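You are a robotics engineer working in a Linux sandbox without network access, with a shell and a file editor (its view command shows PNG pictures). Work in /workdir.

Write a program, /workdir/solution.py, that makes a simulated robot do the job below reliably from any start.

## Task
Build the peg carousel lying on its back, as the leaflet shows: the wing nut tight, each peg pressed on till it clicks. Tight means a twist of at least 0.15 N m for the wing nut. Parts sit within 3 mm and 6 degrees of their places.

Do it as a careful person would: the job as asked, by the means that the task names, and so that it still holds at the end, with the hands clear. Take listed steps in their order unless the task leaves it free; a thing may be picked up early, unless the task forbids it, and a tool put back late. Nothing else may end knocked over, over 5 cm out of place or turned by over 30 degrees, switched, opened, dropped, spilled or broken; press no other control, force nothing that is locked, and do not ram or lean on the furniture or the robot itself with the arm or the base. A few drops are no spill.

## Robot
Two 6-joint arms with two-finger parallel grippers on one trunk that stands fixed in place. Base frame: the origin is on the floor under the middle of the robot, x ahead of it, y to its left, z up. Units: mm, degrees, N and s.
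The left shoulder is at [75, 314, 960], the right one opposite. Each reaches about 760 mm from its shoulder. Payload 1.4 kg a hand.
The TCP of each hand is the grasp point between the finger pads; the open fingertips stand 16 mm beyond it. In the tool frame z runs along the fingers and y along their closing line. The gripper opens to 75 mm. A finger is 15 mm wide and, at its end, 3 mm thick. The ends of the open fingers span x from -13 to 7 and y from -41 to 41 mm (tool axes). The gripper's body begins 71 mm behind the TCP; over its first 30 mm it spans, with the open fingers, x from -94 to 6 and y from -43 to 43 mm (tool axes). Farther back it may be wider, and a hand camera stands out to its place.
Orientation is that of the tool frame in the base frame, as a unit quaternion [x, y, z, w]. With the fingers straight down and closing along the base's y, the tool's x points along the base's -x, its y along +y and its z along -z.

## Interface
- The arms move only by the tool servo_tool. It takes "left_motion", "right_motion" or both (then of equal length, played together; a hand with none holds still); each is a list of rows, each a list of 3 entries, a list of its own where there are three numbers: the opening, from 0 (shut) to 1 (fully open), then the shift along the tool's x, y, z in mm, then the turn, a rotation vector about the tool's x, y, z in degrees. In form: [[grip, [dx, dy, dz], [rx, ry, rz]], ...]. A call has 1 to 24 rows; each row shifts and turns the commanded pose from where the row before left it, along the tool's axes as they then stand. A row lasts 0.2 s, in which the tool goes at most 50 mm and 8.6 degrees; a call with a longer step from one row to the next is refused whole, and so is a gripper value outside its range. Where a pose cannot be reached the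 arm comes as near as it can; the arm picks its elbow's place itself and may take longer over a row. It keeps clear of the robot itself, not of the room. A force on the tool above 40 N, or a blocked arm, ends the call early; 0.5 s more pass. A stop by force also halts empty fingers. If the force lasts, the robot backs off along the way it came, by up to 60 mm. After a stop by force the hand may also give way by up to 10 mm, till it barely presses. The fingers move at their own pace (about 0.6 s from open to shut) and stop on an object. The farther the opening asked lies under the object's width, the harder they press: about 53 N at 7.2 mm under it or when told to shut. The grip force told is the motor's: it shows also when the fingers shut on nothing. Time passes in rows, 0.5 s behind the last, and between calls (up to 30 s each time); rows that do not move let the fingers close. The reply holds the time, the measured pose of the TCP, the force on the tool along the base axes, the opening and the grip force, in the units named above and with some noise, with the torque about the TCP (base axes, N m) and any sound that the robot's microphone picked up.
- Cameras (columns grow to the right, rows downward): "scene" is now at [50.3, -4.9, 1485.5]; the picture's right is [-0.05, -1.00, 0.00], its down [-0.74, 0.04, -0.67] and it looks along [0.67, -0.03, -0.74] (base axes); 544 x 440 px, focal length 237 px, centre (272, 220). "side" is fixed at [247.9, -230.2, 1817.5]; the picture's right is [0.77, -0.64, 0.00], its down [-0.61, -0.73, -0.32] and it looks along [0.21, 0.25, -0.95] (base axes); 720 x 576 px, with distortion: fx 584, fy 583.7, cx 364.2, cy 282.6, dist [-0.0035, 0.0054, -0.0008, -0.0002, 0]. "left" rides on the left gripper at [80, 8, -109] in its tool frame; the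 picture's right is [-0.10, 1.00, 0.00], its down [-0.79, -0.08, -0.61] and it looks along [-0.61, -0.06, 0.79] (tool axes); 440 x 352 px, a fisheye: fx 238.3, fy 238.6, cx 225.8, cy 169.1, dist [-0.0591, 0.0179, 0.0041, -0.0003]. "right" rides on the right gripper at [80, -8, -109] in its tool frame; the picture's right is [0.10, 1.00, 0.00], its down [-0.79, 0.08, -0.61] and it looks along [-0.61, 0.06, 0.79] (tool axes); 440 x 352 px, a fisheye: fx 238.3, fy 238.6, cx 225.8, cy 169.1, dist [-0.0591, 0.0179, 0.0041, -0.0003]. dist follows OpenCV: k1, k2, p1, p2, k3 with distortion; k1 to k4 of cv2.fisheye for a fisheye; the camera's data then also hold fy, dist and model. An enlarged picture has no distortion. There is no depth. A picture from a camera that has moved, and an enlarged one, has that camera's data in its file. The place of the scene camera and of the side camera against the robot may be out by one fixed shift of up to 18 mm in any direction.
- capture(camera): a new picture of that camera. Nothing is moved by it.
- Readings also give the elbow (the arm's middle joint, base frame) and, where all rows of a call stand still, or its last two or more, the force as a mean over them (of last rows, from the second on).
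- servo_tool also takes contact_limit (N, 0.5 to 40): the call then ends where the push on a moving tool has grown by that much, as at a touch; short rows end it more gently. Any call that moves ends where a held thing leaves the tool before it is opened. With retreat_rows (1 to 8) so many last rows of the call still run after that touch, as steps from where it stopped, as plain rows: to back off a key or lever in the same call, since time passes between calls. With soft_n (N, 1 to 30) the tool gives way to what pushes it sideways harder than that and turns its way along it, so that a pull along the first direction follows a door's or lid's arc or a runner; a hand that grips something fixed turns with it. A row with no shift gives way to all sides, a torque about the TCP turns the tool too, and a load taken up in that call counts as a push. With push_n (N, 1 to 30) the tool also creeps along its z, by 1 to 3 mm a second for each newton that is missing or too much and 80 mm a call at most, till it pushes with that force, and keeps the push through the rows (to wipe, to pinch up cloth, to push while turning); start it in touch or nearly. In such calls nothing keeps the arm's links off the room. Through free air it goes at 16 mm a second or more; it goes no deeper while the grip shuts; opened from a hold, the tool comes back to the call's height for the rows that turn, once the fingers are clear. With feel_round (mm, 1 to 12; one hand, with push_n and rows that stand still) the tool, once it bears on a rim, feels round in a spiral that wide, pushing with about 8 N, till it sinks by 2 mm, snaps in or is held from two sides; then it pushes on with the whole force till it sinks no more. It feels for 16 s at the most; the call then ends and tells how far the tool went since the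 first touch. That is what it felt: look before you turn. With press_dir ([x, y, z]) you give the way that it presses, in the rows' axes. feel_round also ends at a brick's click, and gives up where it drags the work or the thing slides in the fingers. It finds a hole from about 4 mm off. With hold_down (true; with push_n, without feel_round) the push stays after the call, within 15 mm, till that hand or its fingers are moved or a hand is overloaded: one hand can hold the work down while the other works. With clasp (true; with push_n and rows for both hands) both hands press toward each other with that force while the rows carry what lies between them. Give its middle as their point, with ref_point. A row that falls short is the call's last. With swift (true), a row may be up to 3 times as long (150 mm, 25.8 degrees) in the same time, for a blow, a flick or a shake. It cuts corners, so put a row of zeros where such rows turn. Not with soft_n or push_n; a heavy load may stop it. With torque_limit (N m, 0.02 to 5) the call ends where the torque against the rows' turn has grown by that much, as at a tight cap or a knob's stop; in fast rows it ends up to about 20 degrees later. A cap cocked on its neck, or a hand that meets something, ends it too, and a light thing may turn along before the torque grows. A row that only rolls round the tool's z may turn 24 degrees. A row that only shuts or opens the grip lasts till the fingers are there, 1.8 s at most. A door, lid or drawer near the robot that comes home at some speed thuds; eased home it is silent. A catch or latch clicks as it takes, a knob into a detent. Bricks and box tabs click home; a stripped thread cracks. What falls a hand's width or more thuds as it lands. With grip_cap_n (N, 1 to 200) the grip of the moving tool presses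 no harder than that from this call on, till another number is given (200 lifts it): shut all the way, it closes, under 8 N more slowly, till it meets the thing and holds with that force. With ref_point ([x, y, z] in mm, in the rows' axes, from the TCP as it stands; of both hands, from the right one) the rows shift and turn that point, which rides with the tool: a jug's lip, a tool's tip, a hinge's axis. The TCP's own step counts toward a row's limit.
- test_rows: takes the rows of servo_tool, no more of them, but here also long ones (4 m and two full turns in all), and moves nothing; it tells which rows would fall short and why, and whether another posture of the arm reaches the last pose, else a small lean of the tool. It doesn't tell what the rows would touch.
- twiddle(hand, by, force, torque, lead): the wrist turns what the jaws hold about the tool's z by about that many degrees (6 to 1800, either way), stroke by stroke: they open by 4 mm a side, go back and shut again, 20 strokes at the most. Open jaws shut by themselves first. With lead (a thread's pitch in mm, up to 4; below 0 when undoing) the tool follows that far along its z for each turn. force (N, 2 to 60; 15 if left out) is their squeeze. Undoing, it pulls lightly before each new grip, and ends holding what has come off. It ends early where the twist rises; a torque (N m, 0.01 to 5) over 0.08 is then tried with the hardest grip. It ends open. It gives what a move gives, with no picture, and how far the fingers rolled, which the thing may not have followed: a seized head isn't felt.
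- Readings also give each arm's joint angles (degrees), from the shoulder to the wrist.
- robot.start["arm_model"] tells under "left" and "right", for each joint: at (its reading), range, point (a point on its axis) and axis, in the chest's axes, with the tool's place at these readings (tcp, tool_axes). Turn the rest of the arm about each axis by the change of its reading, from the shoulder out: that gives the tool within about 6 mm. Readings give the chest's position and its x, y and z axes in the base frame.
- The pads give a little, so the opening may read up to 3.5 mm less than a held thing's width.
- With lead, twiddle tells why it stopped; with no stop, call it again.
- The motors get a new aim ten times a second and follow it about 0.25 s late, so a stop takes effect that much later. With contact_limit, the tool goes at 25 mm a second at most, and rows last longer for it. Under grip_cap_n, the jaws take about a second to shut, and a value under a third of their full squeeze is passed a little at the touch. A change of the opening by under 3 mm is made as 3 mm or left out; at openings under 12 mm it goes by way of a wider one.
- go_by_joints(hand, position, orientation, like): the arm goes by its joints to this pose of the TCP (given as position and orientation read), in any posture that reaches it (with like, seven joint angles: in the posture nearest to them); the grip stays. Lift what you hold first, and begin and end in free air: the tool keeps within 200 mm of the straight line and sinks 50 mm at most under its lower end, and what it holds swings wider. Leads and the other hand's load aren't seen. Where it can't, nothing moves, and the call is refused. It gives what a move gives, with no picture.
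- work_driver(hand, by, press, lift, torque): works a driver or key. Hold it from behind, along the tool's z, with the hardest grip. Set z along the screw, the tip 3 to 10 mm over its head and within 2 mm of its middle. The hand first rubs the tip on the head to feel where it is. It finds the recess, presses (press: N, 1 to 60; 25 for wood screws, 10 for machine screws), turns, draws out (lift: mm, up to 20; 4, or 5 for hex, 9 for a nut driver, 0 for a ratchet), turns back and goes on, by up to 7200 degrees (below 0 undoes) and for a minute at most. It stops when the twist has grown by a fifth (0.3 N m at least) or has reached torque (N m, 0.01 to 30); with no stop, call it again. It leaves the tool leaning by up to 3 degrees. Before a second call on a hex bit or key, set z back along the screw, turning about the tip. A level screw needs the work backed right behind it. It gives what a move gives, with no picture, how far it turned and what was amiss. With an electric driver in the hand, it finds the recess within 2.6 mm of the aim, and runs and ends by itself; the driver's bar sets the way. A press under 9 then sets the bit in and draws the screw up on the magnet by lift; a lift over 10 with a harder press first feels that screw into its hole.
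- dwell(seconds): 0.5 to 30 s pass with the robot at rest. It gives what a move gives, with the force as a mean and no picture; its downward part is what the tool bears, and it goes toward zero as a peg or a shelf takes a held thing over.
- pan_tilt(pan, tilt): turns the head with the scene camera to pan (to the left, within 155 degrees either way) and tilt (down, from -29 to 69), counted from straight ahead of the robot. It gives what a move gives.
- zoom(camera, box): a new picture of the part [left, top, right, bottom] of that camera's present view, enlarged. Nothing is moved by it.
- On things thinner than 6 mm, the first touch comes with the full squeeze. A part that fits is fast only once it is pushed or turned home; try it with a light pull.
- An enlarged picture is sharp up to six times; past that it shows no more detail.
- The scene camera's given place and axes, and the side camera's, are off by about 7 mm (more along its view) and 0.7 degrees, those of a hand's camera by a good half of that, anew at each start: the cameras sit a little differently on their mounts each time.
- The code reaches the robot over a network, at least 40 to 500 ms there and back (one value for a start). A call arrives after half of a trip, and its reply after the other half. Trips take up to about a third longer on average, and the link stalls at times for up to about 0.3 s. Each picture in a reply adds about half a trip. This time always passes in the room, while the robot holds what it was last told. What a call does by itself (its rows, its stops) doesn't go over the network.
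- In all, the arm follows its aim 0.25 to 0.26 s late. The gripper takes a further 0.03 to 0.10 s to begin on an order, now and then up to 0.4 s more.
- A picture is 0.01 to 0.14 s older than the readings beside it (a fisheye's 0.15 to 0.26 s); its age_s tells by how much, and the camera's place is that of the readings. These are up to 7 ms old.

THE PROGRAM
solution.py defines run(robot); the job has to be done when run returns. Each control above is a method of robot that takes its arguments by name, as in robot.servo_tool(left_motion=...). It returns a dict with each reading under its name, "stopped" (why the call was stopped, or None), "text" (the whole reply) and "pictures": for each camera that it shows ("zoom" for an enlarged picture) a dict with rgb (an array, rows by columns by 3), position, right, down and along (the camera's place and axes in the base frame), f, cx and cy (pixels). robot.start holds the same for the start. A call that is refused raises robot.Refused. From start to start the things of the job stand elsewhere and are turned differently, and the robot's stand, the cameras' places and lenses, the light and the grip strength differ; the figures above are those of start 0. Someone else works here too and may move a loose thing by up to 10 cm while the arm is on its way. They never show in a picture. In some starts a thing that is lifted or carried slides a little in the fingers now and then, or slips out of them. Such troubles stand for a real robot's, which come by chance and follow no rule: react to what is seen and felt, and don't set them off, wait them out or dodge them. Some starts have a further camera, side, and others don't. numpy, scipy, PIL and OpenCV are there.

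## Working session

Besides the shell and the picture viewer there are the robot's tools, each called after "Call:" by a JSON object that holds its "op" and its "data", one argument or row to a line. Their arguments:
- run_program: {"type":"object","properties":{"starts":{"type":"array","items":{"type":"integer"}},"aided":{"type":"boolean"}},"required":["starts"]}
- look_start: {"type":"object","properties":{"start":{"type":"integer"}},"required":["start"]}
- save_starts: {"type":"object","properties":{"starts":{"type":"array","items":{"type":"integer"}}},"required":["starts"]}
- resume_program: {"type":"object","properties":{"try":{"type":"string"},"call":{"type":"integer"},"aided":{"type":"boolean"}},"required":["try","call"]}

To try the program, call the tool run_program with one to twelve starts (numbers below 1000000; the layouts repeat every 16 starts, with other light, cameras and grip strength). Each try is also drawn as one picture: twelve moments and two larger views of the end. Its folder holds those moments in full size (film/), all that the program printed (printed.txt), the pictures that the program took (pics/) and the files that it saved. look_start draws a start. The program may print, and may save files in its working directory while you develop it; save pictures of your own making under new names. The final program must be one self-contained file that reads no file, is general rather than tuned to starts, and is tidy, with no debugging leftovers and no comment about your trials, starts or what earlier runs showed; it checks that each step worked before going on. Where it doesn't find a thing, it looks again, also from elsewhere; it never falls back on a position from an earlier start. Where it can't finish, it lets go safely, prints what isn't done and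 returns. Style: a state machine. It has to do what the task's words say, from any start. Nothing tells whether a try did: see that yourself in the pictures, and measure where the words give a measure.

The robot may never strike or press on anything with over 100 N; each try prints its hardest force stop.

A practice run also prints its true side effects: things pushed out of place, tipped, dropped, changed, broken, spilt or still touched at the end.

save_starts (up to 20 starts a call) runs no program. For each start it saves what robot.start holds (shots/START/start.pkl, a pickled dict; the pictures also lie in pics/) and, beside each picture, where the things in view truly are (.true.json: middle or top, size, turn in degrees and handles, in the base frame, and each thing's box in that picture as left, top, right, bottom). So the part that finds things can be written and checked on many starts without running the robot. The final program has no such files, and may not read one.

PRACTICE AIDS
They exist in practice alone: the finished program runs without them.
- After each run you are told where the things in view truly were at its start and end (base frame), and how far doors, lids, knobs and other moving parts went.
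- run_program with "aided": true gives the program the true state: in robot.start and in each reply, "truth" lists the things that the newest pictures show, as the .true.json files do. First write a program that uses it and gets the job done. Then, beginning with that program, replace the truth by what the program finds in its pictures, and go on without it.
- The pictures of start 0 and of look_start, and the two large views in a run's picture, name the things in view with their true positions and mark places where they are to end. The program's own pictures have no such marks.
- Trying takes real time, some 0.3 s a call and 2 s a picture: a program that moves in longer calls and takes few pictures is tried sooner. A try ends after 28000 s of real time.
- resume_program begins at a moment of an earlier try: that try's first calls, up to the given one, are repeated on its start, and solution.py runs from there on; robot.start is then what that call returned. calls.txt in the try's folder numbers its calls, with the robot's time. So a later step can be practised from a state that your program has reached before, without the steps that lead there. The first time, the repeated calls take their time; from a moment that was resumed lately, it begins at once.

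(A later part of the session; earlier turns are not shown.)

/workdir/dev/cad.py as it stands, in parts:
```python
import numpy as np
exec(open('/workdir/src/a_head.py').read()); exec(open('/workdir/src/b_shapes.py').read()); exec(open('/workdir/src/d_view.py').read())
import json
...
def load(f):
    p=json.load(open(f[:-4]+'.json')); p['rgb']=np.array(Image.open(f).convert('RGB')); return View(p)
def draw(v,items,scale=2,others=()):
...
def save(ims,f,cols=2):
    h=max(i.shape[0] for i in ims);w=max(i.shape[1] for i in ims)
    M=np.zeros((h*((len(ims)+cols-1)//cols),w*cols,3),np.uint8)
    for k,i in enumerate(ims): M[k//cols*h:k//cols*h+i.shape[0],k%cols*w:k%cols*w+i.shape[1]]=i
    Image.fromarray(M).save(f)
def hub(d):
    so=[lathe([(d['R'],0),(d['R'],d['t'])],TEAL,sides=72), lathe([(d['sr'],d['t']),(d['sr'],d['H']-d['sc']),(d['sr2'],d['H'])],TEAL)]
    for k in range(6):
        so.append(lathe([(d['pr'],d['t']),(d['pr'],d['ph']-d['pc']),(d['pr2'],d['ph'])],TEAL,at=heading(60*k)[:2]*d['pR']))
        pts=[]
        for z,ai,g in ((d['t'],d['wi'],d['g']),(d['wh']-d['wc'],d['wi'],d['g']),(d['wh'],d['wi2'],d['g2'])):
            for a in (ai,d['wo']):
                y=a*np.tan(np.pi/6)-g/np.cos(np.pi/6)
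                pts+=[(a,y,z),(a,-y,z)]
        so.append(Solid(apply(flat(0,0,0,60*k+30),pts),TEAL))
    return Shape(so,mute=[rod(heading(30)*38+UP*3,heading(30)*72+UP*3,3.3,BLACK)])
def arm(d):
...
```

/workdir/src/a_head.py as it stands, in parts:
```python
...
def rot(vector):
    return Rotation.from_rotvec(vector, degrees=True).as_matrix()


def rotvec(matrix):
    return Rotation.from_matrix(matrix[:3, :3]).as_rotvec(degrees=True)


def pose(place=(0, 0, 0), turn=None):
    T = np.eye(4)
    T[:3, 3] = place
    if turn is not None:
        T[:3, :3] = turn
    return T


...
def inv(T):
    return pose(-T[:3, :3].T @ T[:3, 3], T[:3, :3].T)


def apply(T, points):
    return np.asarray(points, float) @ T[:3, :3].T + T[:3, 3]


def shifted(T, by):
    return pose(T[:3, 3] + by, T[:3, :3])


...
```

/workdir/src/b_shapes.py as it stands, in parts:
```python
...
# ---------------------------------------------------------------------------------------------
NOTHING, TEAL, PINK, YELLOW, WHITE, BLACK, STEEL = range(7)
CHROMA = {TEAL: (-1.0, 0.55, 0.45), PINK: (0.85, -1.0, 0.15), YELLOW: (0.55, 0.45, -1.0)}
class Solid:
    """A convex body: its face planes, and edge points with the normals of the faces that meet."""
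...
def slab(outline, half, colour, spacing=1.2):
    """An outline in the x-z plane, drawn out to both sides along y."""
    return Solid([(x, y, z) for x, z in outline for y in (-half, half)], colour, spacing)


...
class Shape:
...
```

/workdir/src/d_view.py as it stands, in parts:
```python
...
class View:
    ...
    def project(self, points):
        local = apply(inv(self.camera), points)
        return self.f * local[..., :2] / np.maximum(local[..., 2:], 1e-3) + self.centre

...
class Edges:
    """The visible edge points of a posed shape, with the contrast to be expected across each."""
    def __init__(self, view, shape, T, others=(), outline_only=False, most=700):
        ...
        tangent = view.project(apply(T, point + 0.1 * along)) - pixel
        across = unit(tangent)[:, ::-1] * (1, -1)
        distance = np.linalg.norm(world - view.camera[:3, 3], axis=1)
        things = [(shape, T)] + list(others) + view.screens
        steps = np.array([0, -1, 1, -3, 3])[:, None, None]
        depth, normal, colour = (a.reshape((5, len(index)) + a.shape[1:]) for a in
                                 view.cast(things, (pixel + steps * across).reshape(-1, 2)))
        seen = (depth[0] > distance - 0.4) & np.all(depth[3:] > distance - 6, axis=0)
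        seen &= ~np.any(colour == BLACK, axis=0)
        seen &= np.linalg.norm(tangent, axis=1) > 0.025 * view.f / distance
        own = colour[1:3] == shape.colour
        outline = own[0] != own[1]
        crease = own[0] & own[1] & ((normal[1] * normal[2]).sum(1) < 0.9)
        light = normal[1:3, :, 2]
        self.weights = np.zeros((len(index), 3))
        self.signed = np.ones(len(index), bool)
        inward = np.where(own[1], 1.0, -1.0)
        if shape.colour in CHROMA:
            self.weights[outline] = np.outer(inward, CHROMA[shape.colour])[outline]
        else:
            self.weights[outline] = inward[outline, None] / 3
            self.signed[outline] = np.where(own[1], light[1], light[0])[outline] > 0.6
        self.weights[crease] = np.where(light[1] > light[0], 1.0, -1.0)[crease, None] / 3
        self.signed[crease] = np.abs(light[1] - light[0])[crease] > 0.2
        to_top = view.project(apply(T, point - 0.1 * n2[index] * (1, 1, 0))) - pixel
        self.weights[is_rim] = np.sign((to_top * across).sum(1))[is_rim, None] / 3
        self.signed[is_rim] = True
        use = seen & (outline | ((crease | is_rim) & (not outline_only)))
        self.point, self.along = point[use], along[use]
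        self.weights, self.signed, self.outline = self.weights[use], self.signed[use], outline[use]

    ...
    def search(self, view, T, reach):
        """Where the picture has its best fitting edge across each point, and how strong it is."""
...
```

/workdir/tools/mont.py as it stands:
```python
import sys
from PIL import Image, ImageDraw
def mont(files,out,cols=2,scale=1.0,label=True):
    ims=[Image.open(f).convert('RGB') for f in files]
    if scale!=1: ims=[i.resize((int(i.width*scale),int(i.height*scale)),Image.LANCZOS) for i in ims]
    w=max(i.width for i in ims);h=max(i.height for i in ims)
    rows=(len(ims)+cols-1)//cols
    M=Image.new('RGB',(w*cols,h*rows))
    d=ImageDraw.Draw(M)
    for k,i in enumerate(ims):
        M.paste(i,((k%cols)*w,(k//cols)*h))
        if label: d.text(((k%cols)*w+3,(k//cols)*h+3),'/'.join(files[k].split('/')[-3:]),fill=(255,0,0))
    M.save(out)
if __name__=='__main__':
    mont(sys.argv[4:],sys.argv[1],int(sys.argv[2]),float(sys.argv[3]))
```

View /workdir/start0/pics/000_scene.png

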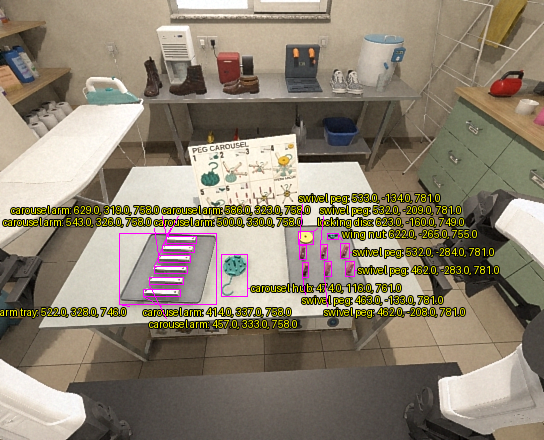

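```bash
cd /workdir; ls runs/006_start0/pics | head -80; ls runs/008_start0/pics | tr '\n' ' '; cat solution.py; cat dev/fitall2.py; ls v
```

```text
000_left.json
000_left.png
000_right.json
000_right.png
000_scene.json
000_scene.png
000_side.json
000_side.png
002_left.json
002_left.png
003_zoom.json
003_zoom.png
007_left.json
007_left.png
008_zoom.json
008_zoom.png
012_left.json
012_left.png
013_zoom.json
013_zoom.png
017_left.json
017_left.png
018_zoom.json
018_zoom.png
022_left.json
022_left.png
023_zoom.json
023_zoom.png
026_left.json
026_left.png
027_zoom.json
027_zoom.png
031_left.json
031_left.png
032_zoom.json
032_zoom.png
036_left.json
036_left.png
037_zoom.json
037_zoom.png
041_left.json
041_left.png
042_zoom.json
042_zoom.png
045_left.json
045_left.png
046_zoom.json
046_zoom.png
052_left.json
052_left.png
053_zoom.json
053_zoom.png
058_right.json
058_right.png
059_zoom.json
059_zoom.png
063_right.json
063_right.png
064_zoom.json
064_zoom.png
068_right.json
068_right.png
069_zoom.json
069_zoom.png
072_right.json
072_right.png
073_zoom.json
073_zoom.png
077_right.json
077_right.png
078_zoom.json
078_zoom.png
084_right.json
084_right.png
085_zoom.json
085_zoom.png
089_right.json
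089_right.png
090_zoom.json
090_zoom.png
000_left.json 000_left.png 000_right.json 000_right.png 000_scene.json 000_scene.png 000_side.json 000_side.png 005_left.json 005_left.png 006_zoom.json 006_zoom.png 008_left.json 008_left.png 010_zoom.json 010_zoom.png 012_left.json 012_left.png 013_zoom.json 013_zoom.png 016_left.json 016_left.png 017_zoom.json 017_zoom.png 019_left.json 019_left.png 020_zoom.json 020_zoom.png 028_right.json 028_right.png 029_zoom.json 029_zoom.png 033_right.json 033_right.png 034_zoom.json 034_zoom.png 038_right.json 038_right.png 039_zoom.json 039_zoom.png 043_right.json 043_right.png 044_zoom.json 044_zoom.png import sys; sys.path.insert(0,'/workdir/dev')
from base import *
def run(robot):
    L=H(robot,'left'); R=H(robot,'right')
    L.go([([420,0,860],tool(-30,10))]); L.go([(L.p,L.R)]*3)
    for g in (1,0.7,0.4,0.16,0):
        L.go([(L.p,L.R)]*5,g=g)
        robot.capture(camera='left')
        robot.zoom(camera='left',box=[110,90,340,320])
    L.go([([380,130,900],tool(-30,0))],g=0.5)
    R.go([([380,-200,930],tool(30,20)),([380,-110,900],tool(85,50))]); R.go([(R.p,R.R)]*3)
    for yaw in (-30,0,45,-90):
        L.go([([380,60,880],tool(yaw,0))]);L.go([(L.p,L.R)]*3)
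        shot(robot,'right',L.p+[0,0,30],70)
exec(open('/workdir/dev/cad.py').read())
np.set_printoptions(precision=1,suppress=True)
L=lambda f:load(f'runs/{f}_zoom.png')
k=440/644.0
def at(f,px,o,z,yaw,pt,sh,tilt=None,reaches=(24,16,16,8,6,4),k=k):
    v=L(f); p=v.at_height((np.array(px,float)-o)*k,z); T=flat(0,0,0,yaw); T[:3,3]=p-apply(T,pt)
    r=fit_shape(v,sh,T,(10,10,10,4,4,6),reaches=reaches); print(f,r.T[:3,3],round(yaw_of(r.T),1),rotvec(turn_onto(UP,r.T[:3,2])),round(r.share,2)); return [v,r.T]
d=dict(r=7.5,h1=13,r2=6,h2=17,x0=9,x0i=6.3,z0=14.5,x1=6.7,x1i=1.5,z1=43,x2=5.6,z2=68.5,x3=2.8,z3=74,z4=70,z5=51,w=5.5)
sh=peg(d)
obs=[at('006_start0/pics/059',(290,270),(0,0),787,-91,(0,-6,43),sh),at('006_start0/pics/064',(932,270),(644,0),787,-91,(0,-6,43),sh),
 at('006_start0/pics/069',(1507,453),(1288,0),787,-91,(0,-6,43),sh),
 at('006_start0/pics/059',(562,486),(0,0),787,-91,(0,-6,43),sh),
 at('006_start0/pics/078',(855,997),(644,644),787,-91,(0,-6,43),sh),at('006_start0/pics/078',(1147,1113),(644,644),787,-91,(0,-6,43),sh),
 at('002_start0/pics/016',(133,486),(0,0),787,-91,(0,-6,43),sh,k=1)]
d=refine(peg,d,obs,[k for k in d if k not in('z3',)],rounds=14)
ims=[draw(obs[i][0],[(peg(d),obs[i][1])],1) for i in (0,2,4)]
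d=dict(c=1.2,r2=26.8,hr=5.9); sh=disc(d)
obs=[at('006_start0/pics/090',(299,1573),(0,1288),754,0,(0,0,10),sh),at('006_start0/pics/059',(399,493),(0,0),754,0,(0,0,10),sh),at('002_start0/pics/016',(241,151),(0,0),754,0,(0,0,10),sh,k=1),at('006_start0/pics/073',(556,795),(0,644),754,0,(0,0,10),sh)]
d=refine(disc,d,obs,list(d),rounds=8)
ims+=[draw(obs[0][0],[(disc(d),obs[0][1])],1)]
d=dict(r=8.5,h=10,x0=6,z0=2,z1=12,x2=21,x3=13.5,z4=10,w=2.5,hr=4.3); sh=nut(d)
obs=[at('006_start0/pics/094',(970,1532),(644,1288),754,-91,(0,0,10),sh),at('006_start0/pics/059',(75,447),(0,0),754,-91,(0,0,10),sh),at('006_start0/pics/064',(742,309),(644,0),754,-91,(0,0,10),sh),at('002_start0/pics/016',(511,438),(0,0),754,-91,(0,0,10),sh,k=1)]
d=refine(nut,d,obs,list(d),rounds=12)
ims+=[draw(obs[i][0],[(nut(d),obs[i][1])],1) for i in (0,3)]
save([i[:440,-440:] for i in ims],'v/a.png',3)
a.png
b.png
c.png
p.png
top.png
```

```bash
cd /workdir; P=runs/006_start0/pics; python tools/mont.py v/a.png 4 0.9 $P/003_zoom.png $P/013_zoom.png $P/023_zoom.png $P/037_zoom.png $P/059_zoom.png $P/064_zoom.png $P/078_zoom.png $P/090_zoom.png; P=runs/008_start0/pics; python tools/mont.py v/b.png 4 0.9 $P/006_zoom.png $P/013_zoom.png $P/017_zoom.png $P/020_zoom.png $P/029_zoom.png $P/034_zoom.png $P/039_zoom.png $P/044_zoom.png; ls runs/002_start0/pics | tr '\n' ' '
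```

```text
000_left.json 000_left.png 000_right.json 000_right.png 000_scene.json 000_scene.png 000_side.json 000_side.png 001_zoom.json 001_zoom.png 002_zoom.json 002_zoom.png 003_zoom.json 003_zoom.png 004_zoom.json 004_zoom.png 005_zoom.json 005_zoom.png 006_zoom.json 006_zoom.png 007_zoom.json 007_zoom.png 008_zoom.json 008_zoom.png 009_zoom.json 009_zoom.png 010_zoom.json 010_zoom.png 011_zoom.json 011_zoom.png 013_zoom.json 013_zoom.png 014_zoom.json 014_zoom.png 015_zoom.json 015_zoom.png 016_zoom.json 016_zoom.png 017_zoom.json 017_zoom.png 
```

View /workdir/v/a.png

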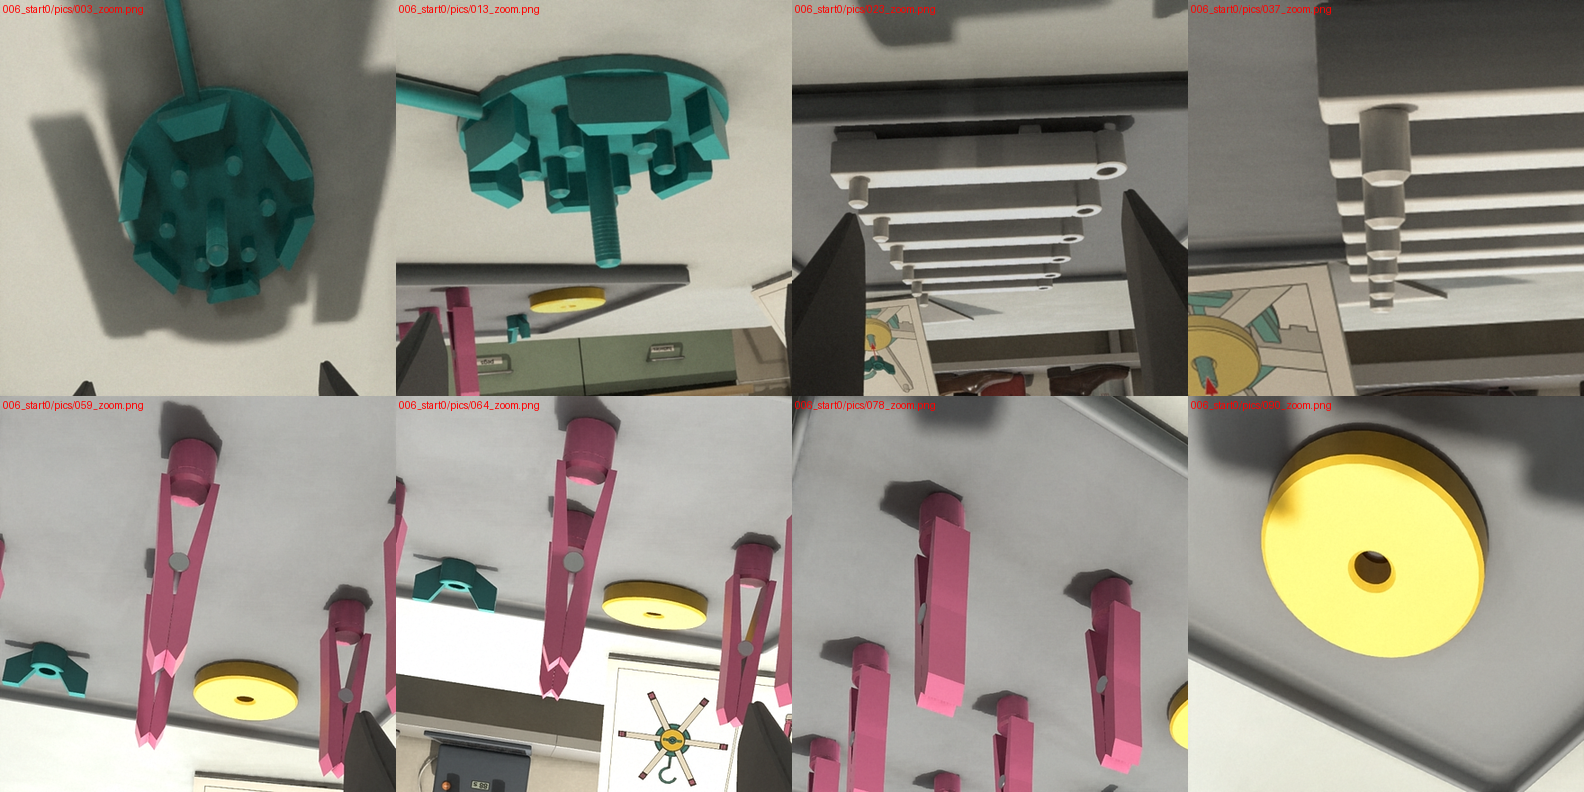

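View /workdir/v/b.png

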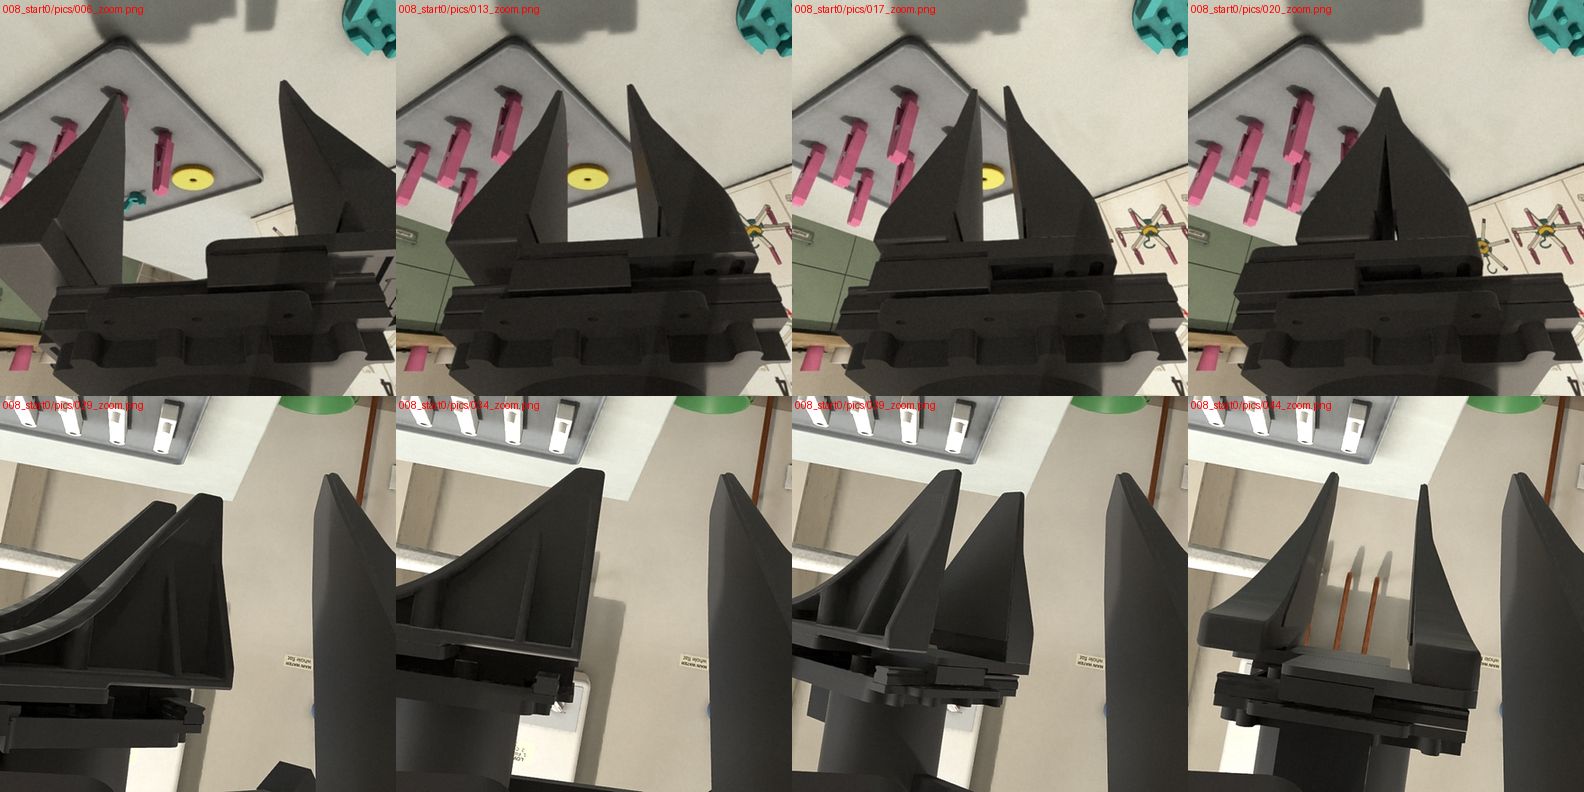

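```bash
cd /workdir; cat tools/tab.py; python - <<'E'
import json
t=json.load(open('shots/3/pics/000_scene.true.json'))
print(type(t), t.keys() if isinstance(t,dict) else len(t))
it=t if isinstance(t,list) else t.get('things',t)
for x in it[:40]:
    if 'peg' not in x['name'] or 'tray' in x['name']: print(x)
E
cat runs/008_start0/pics/006_zoom.json; cat runs/008_start0/calls.txt | head -24
```

```text
import pickle,json,glob,numpy as np
for s in range(16):
    st=pickle.load(open(f'shots/{s}/start.pkl','rb'))
    th={}
    for f in glob.glob(f'shots/{s}/pics/*.true.json'):
        for t in json.load(open(f))['things']:
            th[(t['name'],tuple(t['centre']))]=t
    print('==',s,list(st['pictures']),'head',st['head pan, tilt'],'L',st['left_position'],st['left_orientation'],'R',st['right_position'],st['right_orientation'])
    p=st['pictures']['scene']; print('  scene',p['position'],p['f'],p['rgb'].shape, 'chest',st['chest position'],[ (round(st['pictures'][h]['f']),st['pictures'][h]['rgb'].shape,st['pictures'][h].get('model')) for h in ('left','right')])
    if 'side' in st['pictures']: p=st['pictures']['side']; print('  side',p['position'],p['f'],p['along'])
    for n in ['carousel hub','carousel arm','locking disc','wing nut','swivel peg','arm tray']:
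        print('  ',n,[(tuple(int(v) for v in t['centre']),int(t['yaw'])) for k,t in sorted(th.items()) if k[0]==n], set(tuple(t['size']) for k,t in th.items() if k[0]==n))
    print('  ',set(k[0] for k in th))
<class 'dict'> dict_keys(['time_s', 'things'])
{'name': 'carousel hub', 'centre': [525.0, 50.0, 761.0], 'size': [82.0, 156.0, 45.0], 'yaw': 180.0, 'tilt': 0, 'foot_top_z': [739.0, 784.0], 'box': [267, 249, 306, 269]}
{'name': 'carousel arm', 'centre': [417.0, 357.0, 758.0], 'size': [112.0, 14.0, 28.0], 'yaw': -88.0, 'tilt': 0, 'foot_top_z': [744.0, 772.0], 'box': [187, 266, 217, 275]}
{'name': 'carousel arm', 'centre': [460.0, 358.0, 758.0], 'size': [112.0, 14.0, 28.0], 'yaw': -88.0, 'tilt': 0, 'foot_top_z': [744.0, 772.0], 'box': [191, 256, 220, 265]}
{'name': 'carousel arm', 'centre': [503.0, 360.0, 758.0], 'size': [112.0, 14.0, 28.0], 'yaw': -88.0, 'tilt': 0, 'foot_top_z': [744.0, 772.0], 'box': [195, 248, 223, 256]}
{'name': 'carousel arm', 'centre': [546.0, 362.0, 758.0], 'size': [112.0, 14.0, 28.0], 'yaw': -88.0, 'tilt': 0, 'foot_top_z': [744.0, 772.0], 'box': [199, 239, 226, 247]}
{'name': 'carousel arm', 'centre': [589.0, 364.0, 758.0], 'size': [112.0, 14.0, 28.0], 'yaw': -88.0, 'tilt': 0, 'foot_top_z': [744.0, 772.0], 'box': [203, 231, 229, 239]}
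{'name': 'carousel arm', 'centre': [632.0, 365.0, 758.0], 'size': [112.0, 14.0, 28.0], 'yaw': -88.0, 'tilt': 0, 'foot_top_z': [744.0, 772.0], 'box': [207, 224, 232, 231]}
{'name': 'locking disc', 'centre': [588.0, -211.0, 749.0], 'size': [56.0, 53.0, 10.0], 'yaw': -89.0, 'tilt': 0, 'foot_top_z': [744.0, 754.0], 'box': [347, 251, 362, 264]}
{'name': 'wing nut', 'centre': [590.0, -316.0, 755.0], 'size': [42.0, 17.0, 22.0], 'yaw': -89.0, 'tilt': 0, 'foot_top_z': [744.0, 766.0], 'box': [377, 258, 389, 264]}
{'name': 'peg tray', 'centre': [514.0, -262.0, 746.0], 'size': [260.0, 270.0, 13.0], 'yaw': -89.0, 'tilt': 0, 'foot_top_z': [740.0, 753.0], 'box': [333, 243, 417, 320]}
{"position": [338.2, 60.9, 957.3], "right": [0.5898, 0.8076, 0.0039], "down": [0.5372, -0.3959, 0.7447], "along": [0.6029, -0.4372, -0.6673], "f": 338.1, "cx": 221.7, "cy": 140.4, "age_s": 0.248}1 3.7 s servo_tool
2 5.2 s servo_tool
3 7.1 s servo_tool
4 7.4 s capture
5 7.9 s zoom
6 10.2 s servo_tool
7 10.5 s capture
8 11.0 s zoom
9 13.2 s servo_tool
10 13.6 s capture
11 14.1 s zoom
12 16.3 s servo_tool
13 16.7 s capture
14 17.3 s zoom
15 19.6 s servo_tool
16 19.9 s capture
17 20.5 s zoom
18 22.3 s servo_tool
19 26.1 s servo_tool
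20 27.5 s servo_tool
21 28.8 s servo_tool
22 30.2 s servo_tool
23 30.5 s capture
24 31.1 s zoom
```

View /workdir/v/top.png

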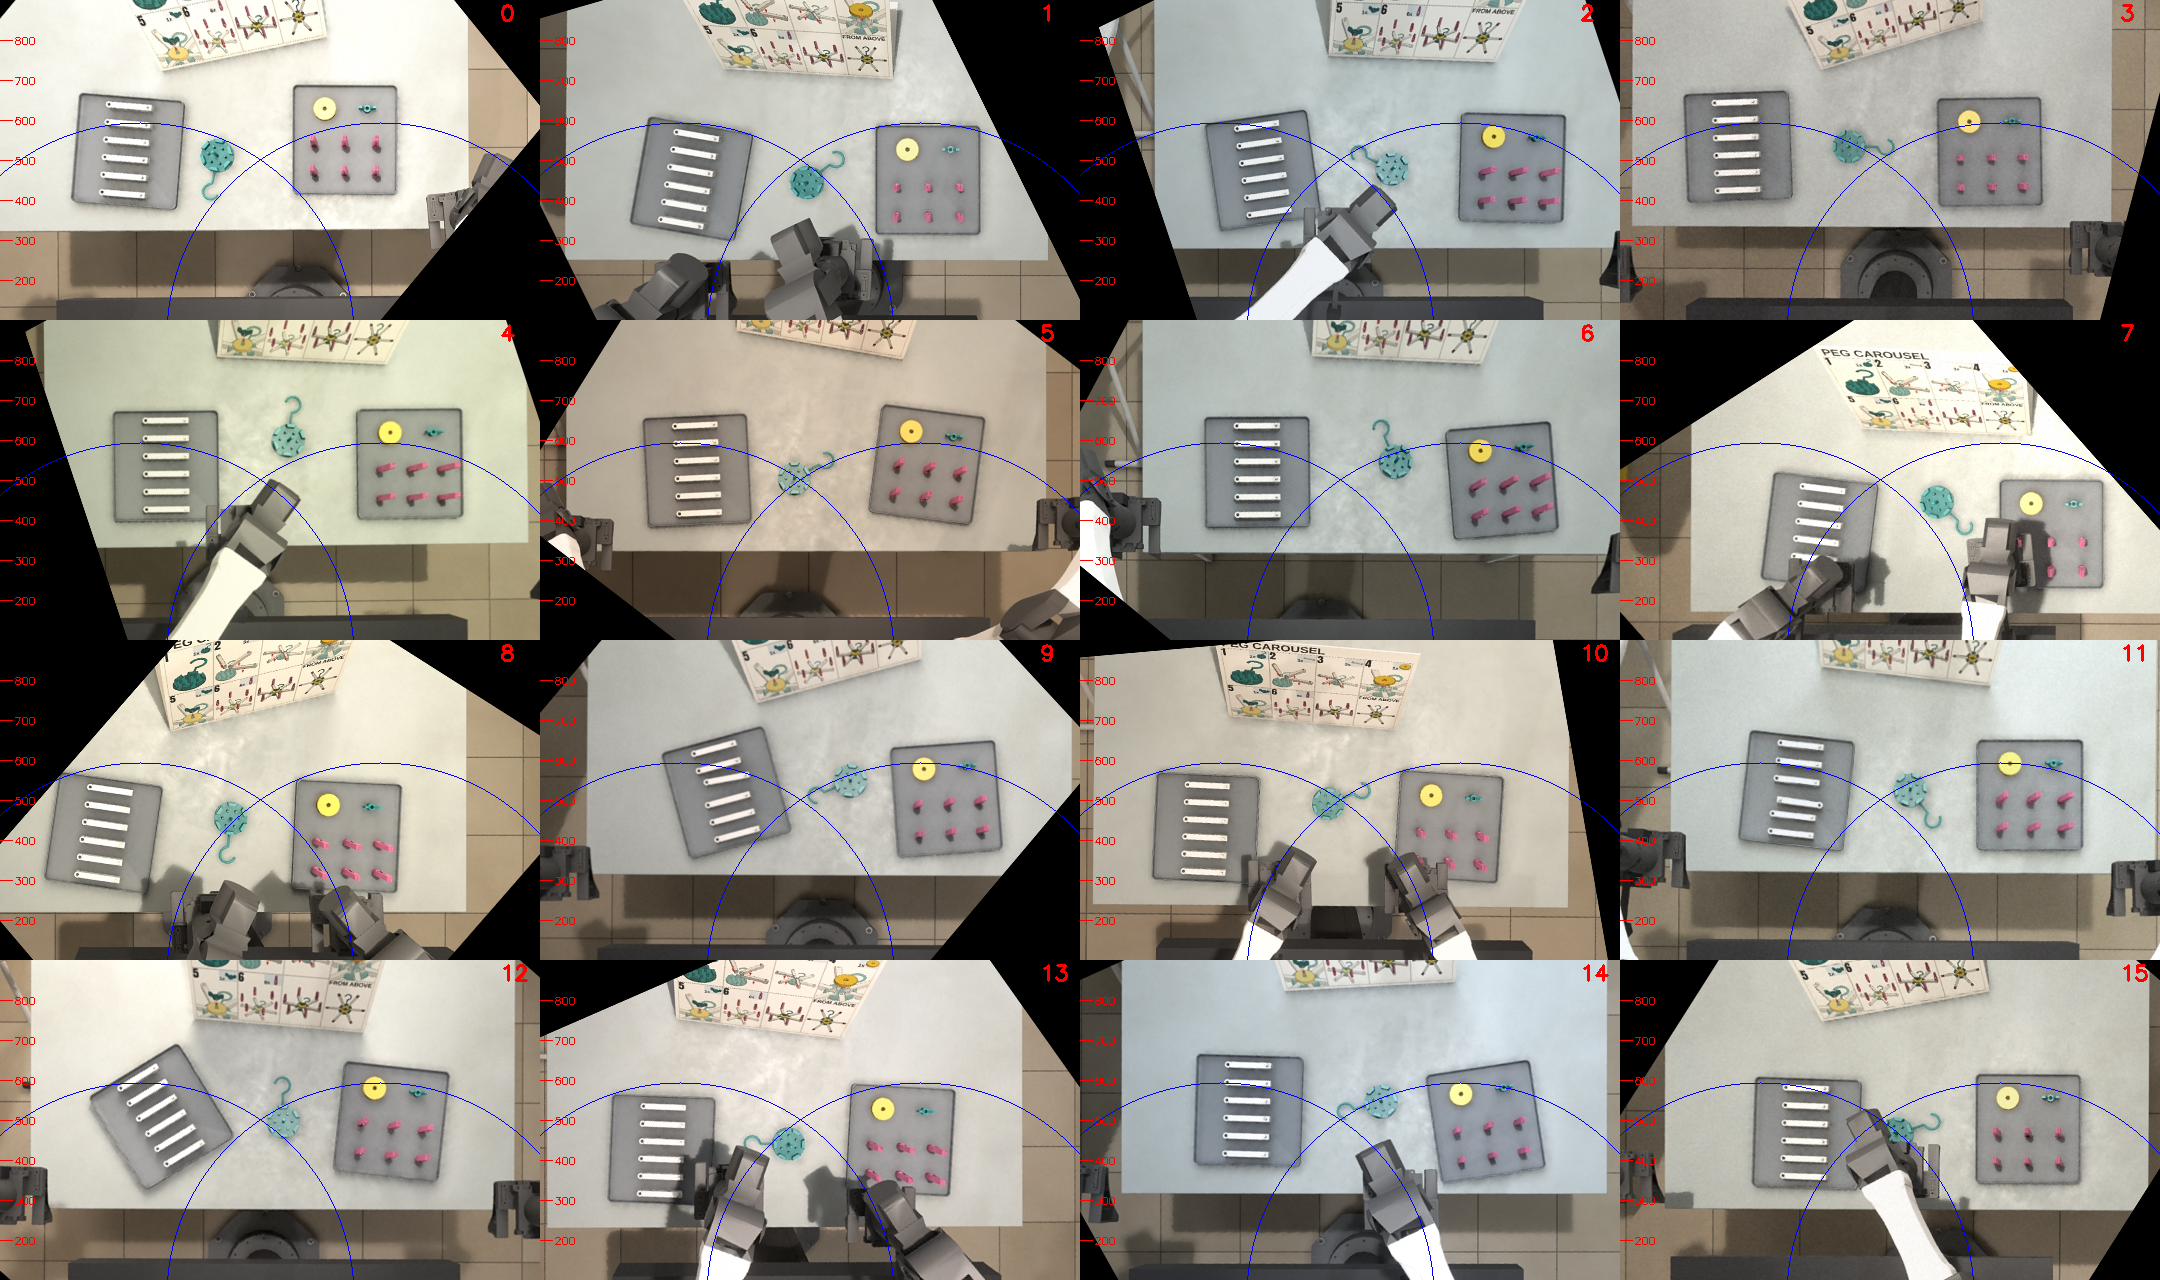

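```bash
cd /workdir; python - <<'E'
import pickle,numpy as np
exec(open('/workdir/src/a_head.py').read())
np.set_printoptions(precision=3,suppress=True,linewidth=200)
for s in range(16):
    st=pickle.load(open(f'shots/{s}/start.pkl','rb'))
    o=[]
    for h in ('left','right'):
        p=st['pictures'][h]; T=pose(st[h+'_position'],Rotation.from_quat(st[h+'_orientation']).as_matrix())
        C=pose(p['position'],np.array([p['right'],p['down'],p['along']]).T); M=inv(T)@C
        o.append((M[:3,3].round(1),M[:3,2].round(3),p['f'],p.get('model'),p['rgb'].shape[:2]))
    print(s,o[0],o[1][0],o[1][2], st['pictures']['scene'].get('model'), st['pictures']['scene']['f'], st['chest position'])
print(st.keys()); print(M)
print({k:v for k,v in st['pictures']['left'].items() if k!='rgb'})
print(st['arm_model']['left'])
E
python - <<'E'
from PIL import Image
import numpy as np
ims=[Image.open(f'/workdir/runs/008_start0/pics/{k}_zoom.png').convert('RGB') for k in ('013','034')]
M=Image.new('RGB',(1760,880))
for i,im in enumerate(ims):
    a=(255*(np.array(im)/255.)**0.55).astype(np.uint8)
    M.paste(Image.fromarray(a).resize((880,880),Image.BICUBIC),(880*i,0))
M.crop((0,100,1500,780)).save('/workdir/v/a.png')
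E
```

```text
0 (array([  79.3,    7.4, -109. ]), array([-0.608, -0.06 ,  0.792]), 238.3, 'fisheye', (352, 440)) [  79.8   -8.  -110.4] 238.3 None 236.8 [-0.0, -0.1, 959.9]
1 (array([  80.9,    7.1, -109. ]), array([-0.609, -0.062,  0.79 ]), 238.3, 'fisheye', (352, 440)) [  80.7   -8.3 -110.3] 238.3 None 213.8 [0.1, -0.2, 959.9]
2 (array([  79.4,    7.8, -109.1]), array([-0.608, -0.06 ,  0.792]), 238.3, 'fisheye', (352, 440)) [  79.6   -8.3 -109.9] 238.3 None 243.6 [0.0, -0.1, 960.0]
3 (array([  79. ,    7.5, -109. ]), array([-0.611, -0.058,  0.79 ]), 238.3, 'fisheye', (352, 440)) [  79.6   -7.9 -110.3] 238.3 None 218.4 [0.1, -0.1, 960.0]
4 (array([  79.1,    8.5, -108.8]), array([-0.609, -0.058,  0.791]), 238.3, 'fisheye', (352, 440)) [  79.3   -7.9 -110.4] 238.3 None 209.5 [-0.1, -0.2, 959.8]
5 (array([  80.2,    7. , -109. ]), array([-0.61 , -0.059,  0.79 ]), 238.3, 'fisheye', (352, 440)) [  80.    -8.2 -110.3] 238.3 None 271.8 [-0.0, 0.1, 959.9]
6 (array([  80.2,    7. , -108.6]), array([-0.608, -0.059,  0.791]), 238.3, 'fisheye', (352, 440)) [  80.2   -8.4 -110.1] 238.3 None 220.8 [0.0, -0.0, 959.9]
7 (array([  79.6,    7.5, -109.2]), array([-0.609, -0.059,  0.791]), 238.3, 'fisheye', (352, 440)) [  80.5   -8.1 -109.8] 238.3 None 244.3 [0.2, 0.0, 960.0]
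8 (array([  81.2,    7.7, -109. ]), array([-0.609, -0.06 ,  0.791]), 238.3, 'fisheye', (352, 440)) [  80.6   -7.8 -110. ] 238.3 None 246.7 [0.1, -0.0, 960.2]
9 (array([  80.5,    6.7, -108.8]), array([-0.61 , -0.058,  0.79 ]), 238.3, 'fisheye', (352, 440)) [  80.3   -8.1 -110.4] 238.3 None 221.3 [-0.1, -0.1, 959.9]
10 (array([  79.2,    8.5, -108.8]), array([-0.609, -0.059,  0.791]), 238.3, 'fisheye', (352, 440)) [  79.8   -7.5 -110.3] 238.3 None 232.2 [0.1, 0.1, 960.0]
11 (array([  79.2,    6.3, -109. ]), array([-0.609, -0.056,  0.791]), 238.3, 'fisheye', (352, 440)) [  79.9   -8.2 -110.4] 238.3 None 203.3 [0.1, 0.1, 960.0]
12 (array([  79. ,    7.7, -108.9]), array([-0.61 , -0.058,  0.79 ]), 238.3, 'fisheye', (352, 440)) [  79.6   -7.9 -110. ] 238.3 None 222.3 [-0.1, 0.3, 960.1]
13 (array([  80.3,    9.1, -109.1]), array([-0.608, -0.06 ,  0.791]), 238.3, 'fisheye', (352, 440)) [  80.2   -7.1 -110.4] 238.3 None 203.1 [-0.0, -0.1, 960.0]
14 (array([  81.1,    7.4, -108.8]), array([-0.609, -0.059,  0.791]), 238.3, 'fisheye', (352, 440)) [  80.7   -7.9 -110.3] 238.3 None 217.9 [-0.0, -0.0, 959.9]
15 (array([  79.3,    7.4, -109.2]), array([-0.611, -0.059,  0.79 ]), 238.3, 'fisheye', (352, 440)) [  79.9   -8.2 -110.1] 238.3 None 225.4 [0.0, -0.2, 960.0]
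dict_keys(['stopped', 'text', 'clock', 'left_position', 'left_orientation', 'left_force', 'left_torque', 'left_width', 'left_grip_force', 'left_joint angles', 'left_elbow', 'right_position', 'right_orientation', 'right_force', 'right_torque', 'right_width', 'right_grip_force', 'right_joint angles', 'right_elbow', 'chest position', 'chest axes', 'head pan, tilt', 'pictures', 'arm_model'])
[[   0.098   -0.786   -0.61    79.854]
 [   0.995    0.077    0.061   -8.221]
 [  -0.001   -0.613    0.79  -110.09 ]
 [   0.       0.       0.       1.   ]]
{'position': array([ 210.9,  431.6, 1066.4]), 'right': array([0.091, 0.996, 0.002]), 'down': array([ 0.797, -0.074,  0.599]), 'along': array([ 0.597, -0.053, -0.801]), 'f': 238.3, 'cx': 225.8, 'cy': 169.1, 'fy': 238.6, 'dist': array([-0.059,  0.018,  0.004, -0.   ]), 'model': 'fisheye', 'age_s': 0.187}
{'at': [-24.37, 7.08, 0.0, 102.73, 71.05, 90.49, -23.97], 'range': [[-148.0, 173.0], [-88.0, 118.0], [0.0, 0.0], [2.0, 175.0], [-88.0, 88.0], [2.0, 178.0], [-118.0, 118.0]], 'point': [[60.0, 300.0, -40.9], [78.2, 308.2, 0.0], [78.2, 308.2, 0.0], [107.9, 321.6, 262.0], [336.3, 425.1, 235.4], [371.3, 441.0, 160.8], [334.7, 424.7, 126.1]], 'axis': [[0.0, 0.0, -1.0], [-0.4126, 0.9109, 0.0], [0.0, 0.0, 0.0], [-0.4126, 0.9109, 0.0], [-0.4126, 0.9109, 0.0], [0.9108, 0.4125, -0.0149], [0.0171, -0.0016, 0.9999]], 'slides': [False, False, False, False, False, False, False], 'tcp': [288.5, 424.7, -4.1], 'tool_axes': [[-0.9998, -0.0068, 0.0171], [-0.0067, 1.0, 0.0017], [-0.0171, 0.0016, -0.9999]]}
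```

View /workdir/v/a.png

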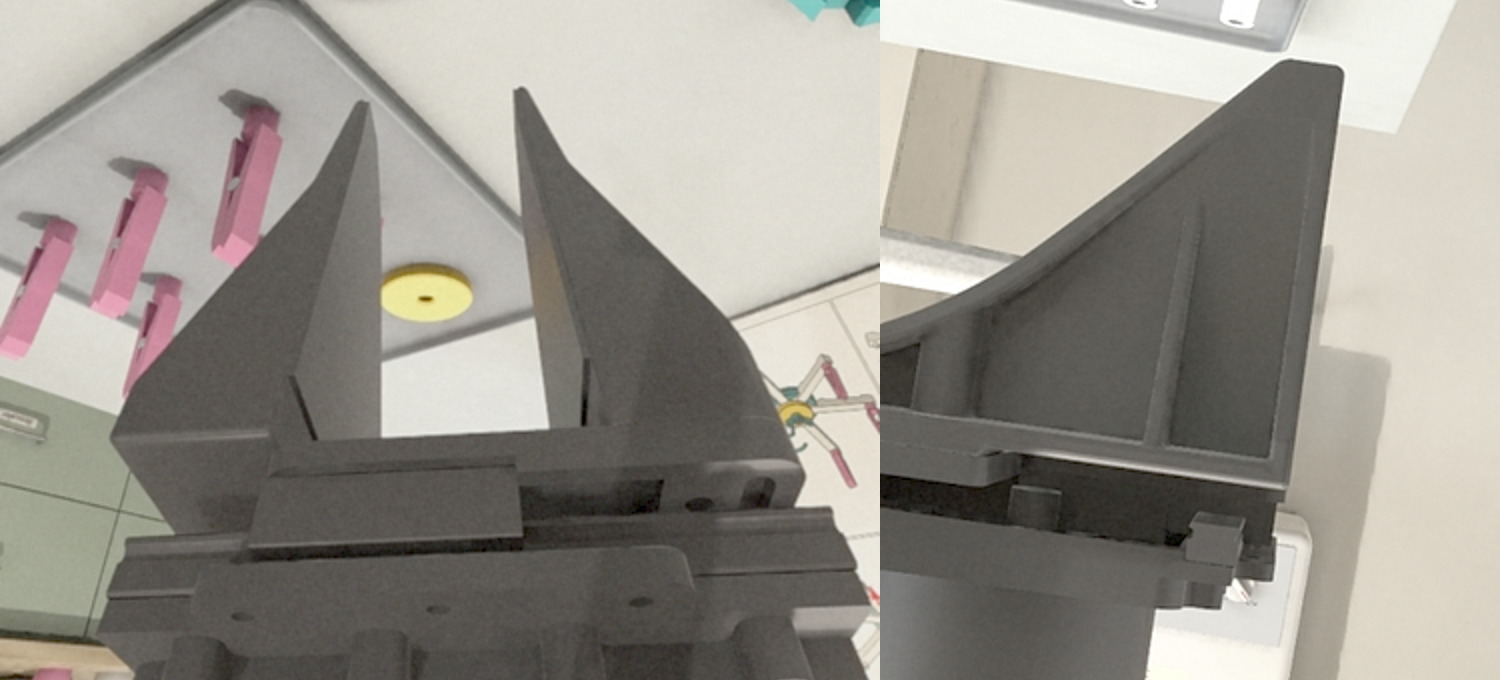

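```bash
cd /workdir; python - <<'E'
import re
s=open('src/b_shapes.py').read()
s=s.replace("NOTHING, TEAL, PINK, YELLOW, WHITE, BLACK, STEEL = range(7)","NOTHING, TEAL, PINK, YELLOW, WHITE, STEEL, BLACK, HIDDEN = range(8)")
open('src/b_shapes.py','w').write(s)
s=open('src/d_view.py').read()
s=s.replace("seen &= ~np.any(colour == BLACK, axis=0)","seen &= ~np.any(colour == HIDDEN, axis=0)")
s=s.replace("""        else:
            self.weights[outline] = inward[outline, None] / 3
""","""        elif shape.colour == BLACK:
            self.weights[outline] = -inward[outline, None] / 3
            crease[:] = False
        else:
            self.weights[outline] = inward[outline, None] / 3
""")
open('src/d_view.py','w').write(s)
s=open('dev/cad.py').read().replace('3.3,BLACK','3.3,HIDDEN');open('dev/cad.py','w').write(s)
E
cat > dev/fitfinger.py <<'E'
exec(open('/workdir/dev/cad.py').read())
from scipy.optimize import least_squares
np.set_printoptions(precision=2,suppress=True,linewidth=200)
M=pose((80,8,-109),Rotation.from_matrix(np.array([[-0.098,0.995,0],[-0.786,-0.077,-0.613],[-0.61,-0.06,0.79]]).T).as_matrix())
def fingers(d,w):
    so=[];mute=[]
    L=[(16,d['xa0'],d['xb0'],0,d['t0']),(d['z1'],d['xa1'],d['xb1'],d['i1'],d['t1']),(d['z2'],d['xa2'],d['xb2'],d['i2'],d['t2']),(-66,d['xa3'],d['xb3'],d['i2'],d['t3'])]
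    for s in (-1,1):
        for a,b in zip(L,L[1:]):
            so.append(Solid([(x,s*(w/2+y),z) for z,xa,xb,i,t in (a,b) for x in (xa,xb) for y in (i,t)],BLACK))
    return Shape(so,mute=[slab([(8,-60),(8,-120),(-94,-120),(-94,-60)],70,HIDDEN)])
d=dict(xa0=5,xb0=-5,t0=2,z1=-7,xa1=6,xb1=-18,i1=0,t1=6,z2=-50,xa2=6,xb2=-52,i2=1,t2=24,xa3=6,xb3=-75,t3=27)
obs=[]
for k,w in (('006',74.9),('010',52.9),('013',29.9),('017',11.9),('020',0)):
    v=load(f'runs/008_start0/pics/{k}_zoom.png'); v.camera=M.copy(); obs.append((v,w))
T=np.eye(4)
for it,reach in enumerate((14,14,10,8,6,6,4,4,3,3)):
    data=[]
    for v,w in obs:
        e=Edges(v,fingers(d,w),T,outline_only=True); data.append((e,)+e.search(v,T,reach))
    keys=list(d)
    rows=[];rhs=[]
    for (v,w),(e,tg,ac,st) in zip(obs,data):
        from scipy.spatial import cKDTree
        sh=fingers(d,w); idx=cKDTree(sh.edges[:,0]).query(e.point)[1]
        px=v.project(apply(T,e.point)); miss=((tg-px)*ac).sum(1); J=[]
        for k in keys:
            d2=dict(d); d2[k]+=0.02; s2=fingers(d2,w)
            key=lambda e:np.c_[e[:,0],20*np.abs(e[:,1])]
            j=cKDTree(key(s2.edges)).query(key(sh.edges[idx]))[1]; dd=s2.edges[j,0]-e.point
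            dd-=e.along*(dd*e.along).sum(1)[:,None]; dd[np.linalg.norm(dd,axis=1)>0.06]=0
            J.append(((v.project(apply(T,e.point+dd))-px)*ac).sum(1)/0.02)
        for a in np.eye(3): J.append(((v.project(apply(T,e.point)+0.02*a)-px)*ac).sum(1)/0.02)
        for a in np.eye(3): J.append(((v.project(apply(T@pose(turn=rot(a*0.02)),e.point))-px)*ac).sum(1)/0.02)
        wt=np.sqrt(st*np.clip(1-(miss/reach)**2,0,1)**2)
        rows.append(np.array(J).T*wt[:,None]); rhs.append(miss*wt)
    n=len(keys)
    pr=np.eye(n+6)*0.7; pb=np.zeros(n+6)
    for k,val in (('xa1',6.3),('xa2',6.3),('xa3',6.3)): i=keys.index(k); pr[i,i]=20; pb[i]=20*(val-d[k])
    for i in range(3): pr[n+3+i,n+3+i]=12; pb[n+3+i]=-12*rotvec(T)[i]
    x=np.linalg.lstsq(np.vstack(rows+[pr]),np.r_[np.concatenate(rhs),pb],rcond=None)[0]
    for k,s in zip(keys,x): d[k]+=float(np.clip(s,-3,3))
    T=shifted(T@pose(turn=rot(x[n+3:])),x[n:n+3])
    print(T[:3,3],rotvec(T),np.std(np.concatenate(rhs)))
print({k:round(x,2) for k,x in d.items()})
save([draw(v,[(fingers(d,w),T)],1.5)[50:450] for v,w in obs[0:1]+obs[2:]],'v/a.png',2)
E
python dev/fitfinger.py
```

```text
[ 3.73  0.51 -2.32] [-0.3  -0.05  0.13] 2.831462967159673
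[ 3.61  0.48 -2.31] [-0.31 -0.06  0.11] 1.3365044609220473
[ 3.67  0.44 -2.78] [-0.26 -0.07  0.12] 1.084254256071083
[ 3.76  0.42 -3.2 ] [-0.22 -0.08  0.11] 0.9639416409664083
[ 3.8   0.41 -3.35] [-0.18 -0.07  0.11] 0.8663878204277012
[ 3.82  0.41 -3.37] [-0.17 -0.07  0.12] 0.854648479800112
[ 3.79  0.4  -3.25] [-0.13 -0.06  0.12] 0.745751839496119
[ 3.73  0.4  -3.23] [-0.12 -0.05  0.13] 0.7374069045073001
[ 3.48  0.37 -3.11] [-0.11 -0.03  0.12] 0.6191420609804543
[ 3.23  0.36 -3.08] [-0.12 -0.02  0.11] 0.5720754703463471
{'xa0': 5.29, 'xb0': -7.7, 't0': 2.54, 'z1': -11.45, 'xa1': 6.29, 'xb1': -28.92, 'i1': 0.41, 't1': 6.99, 'z2': -49.11, 'xa2': 6.3, 'xb2': -62.28, 'i2': 3.0, 't2': 23.09, 'xa3': 6.31, 'xb3': -75.0, 't3': 26.06}
```

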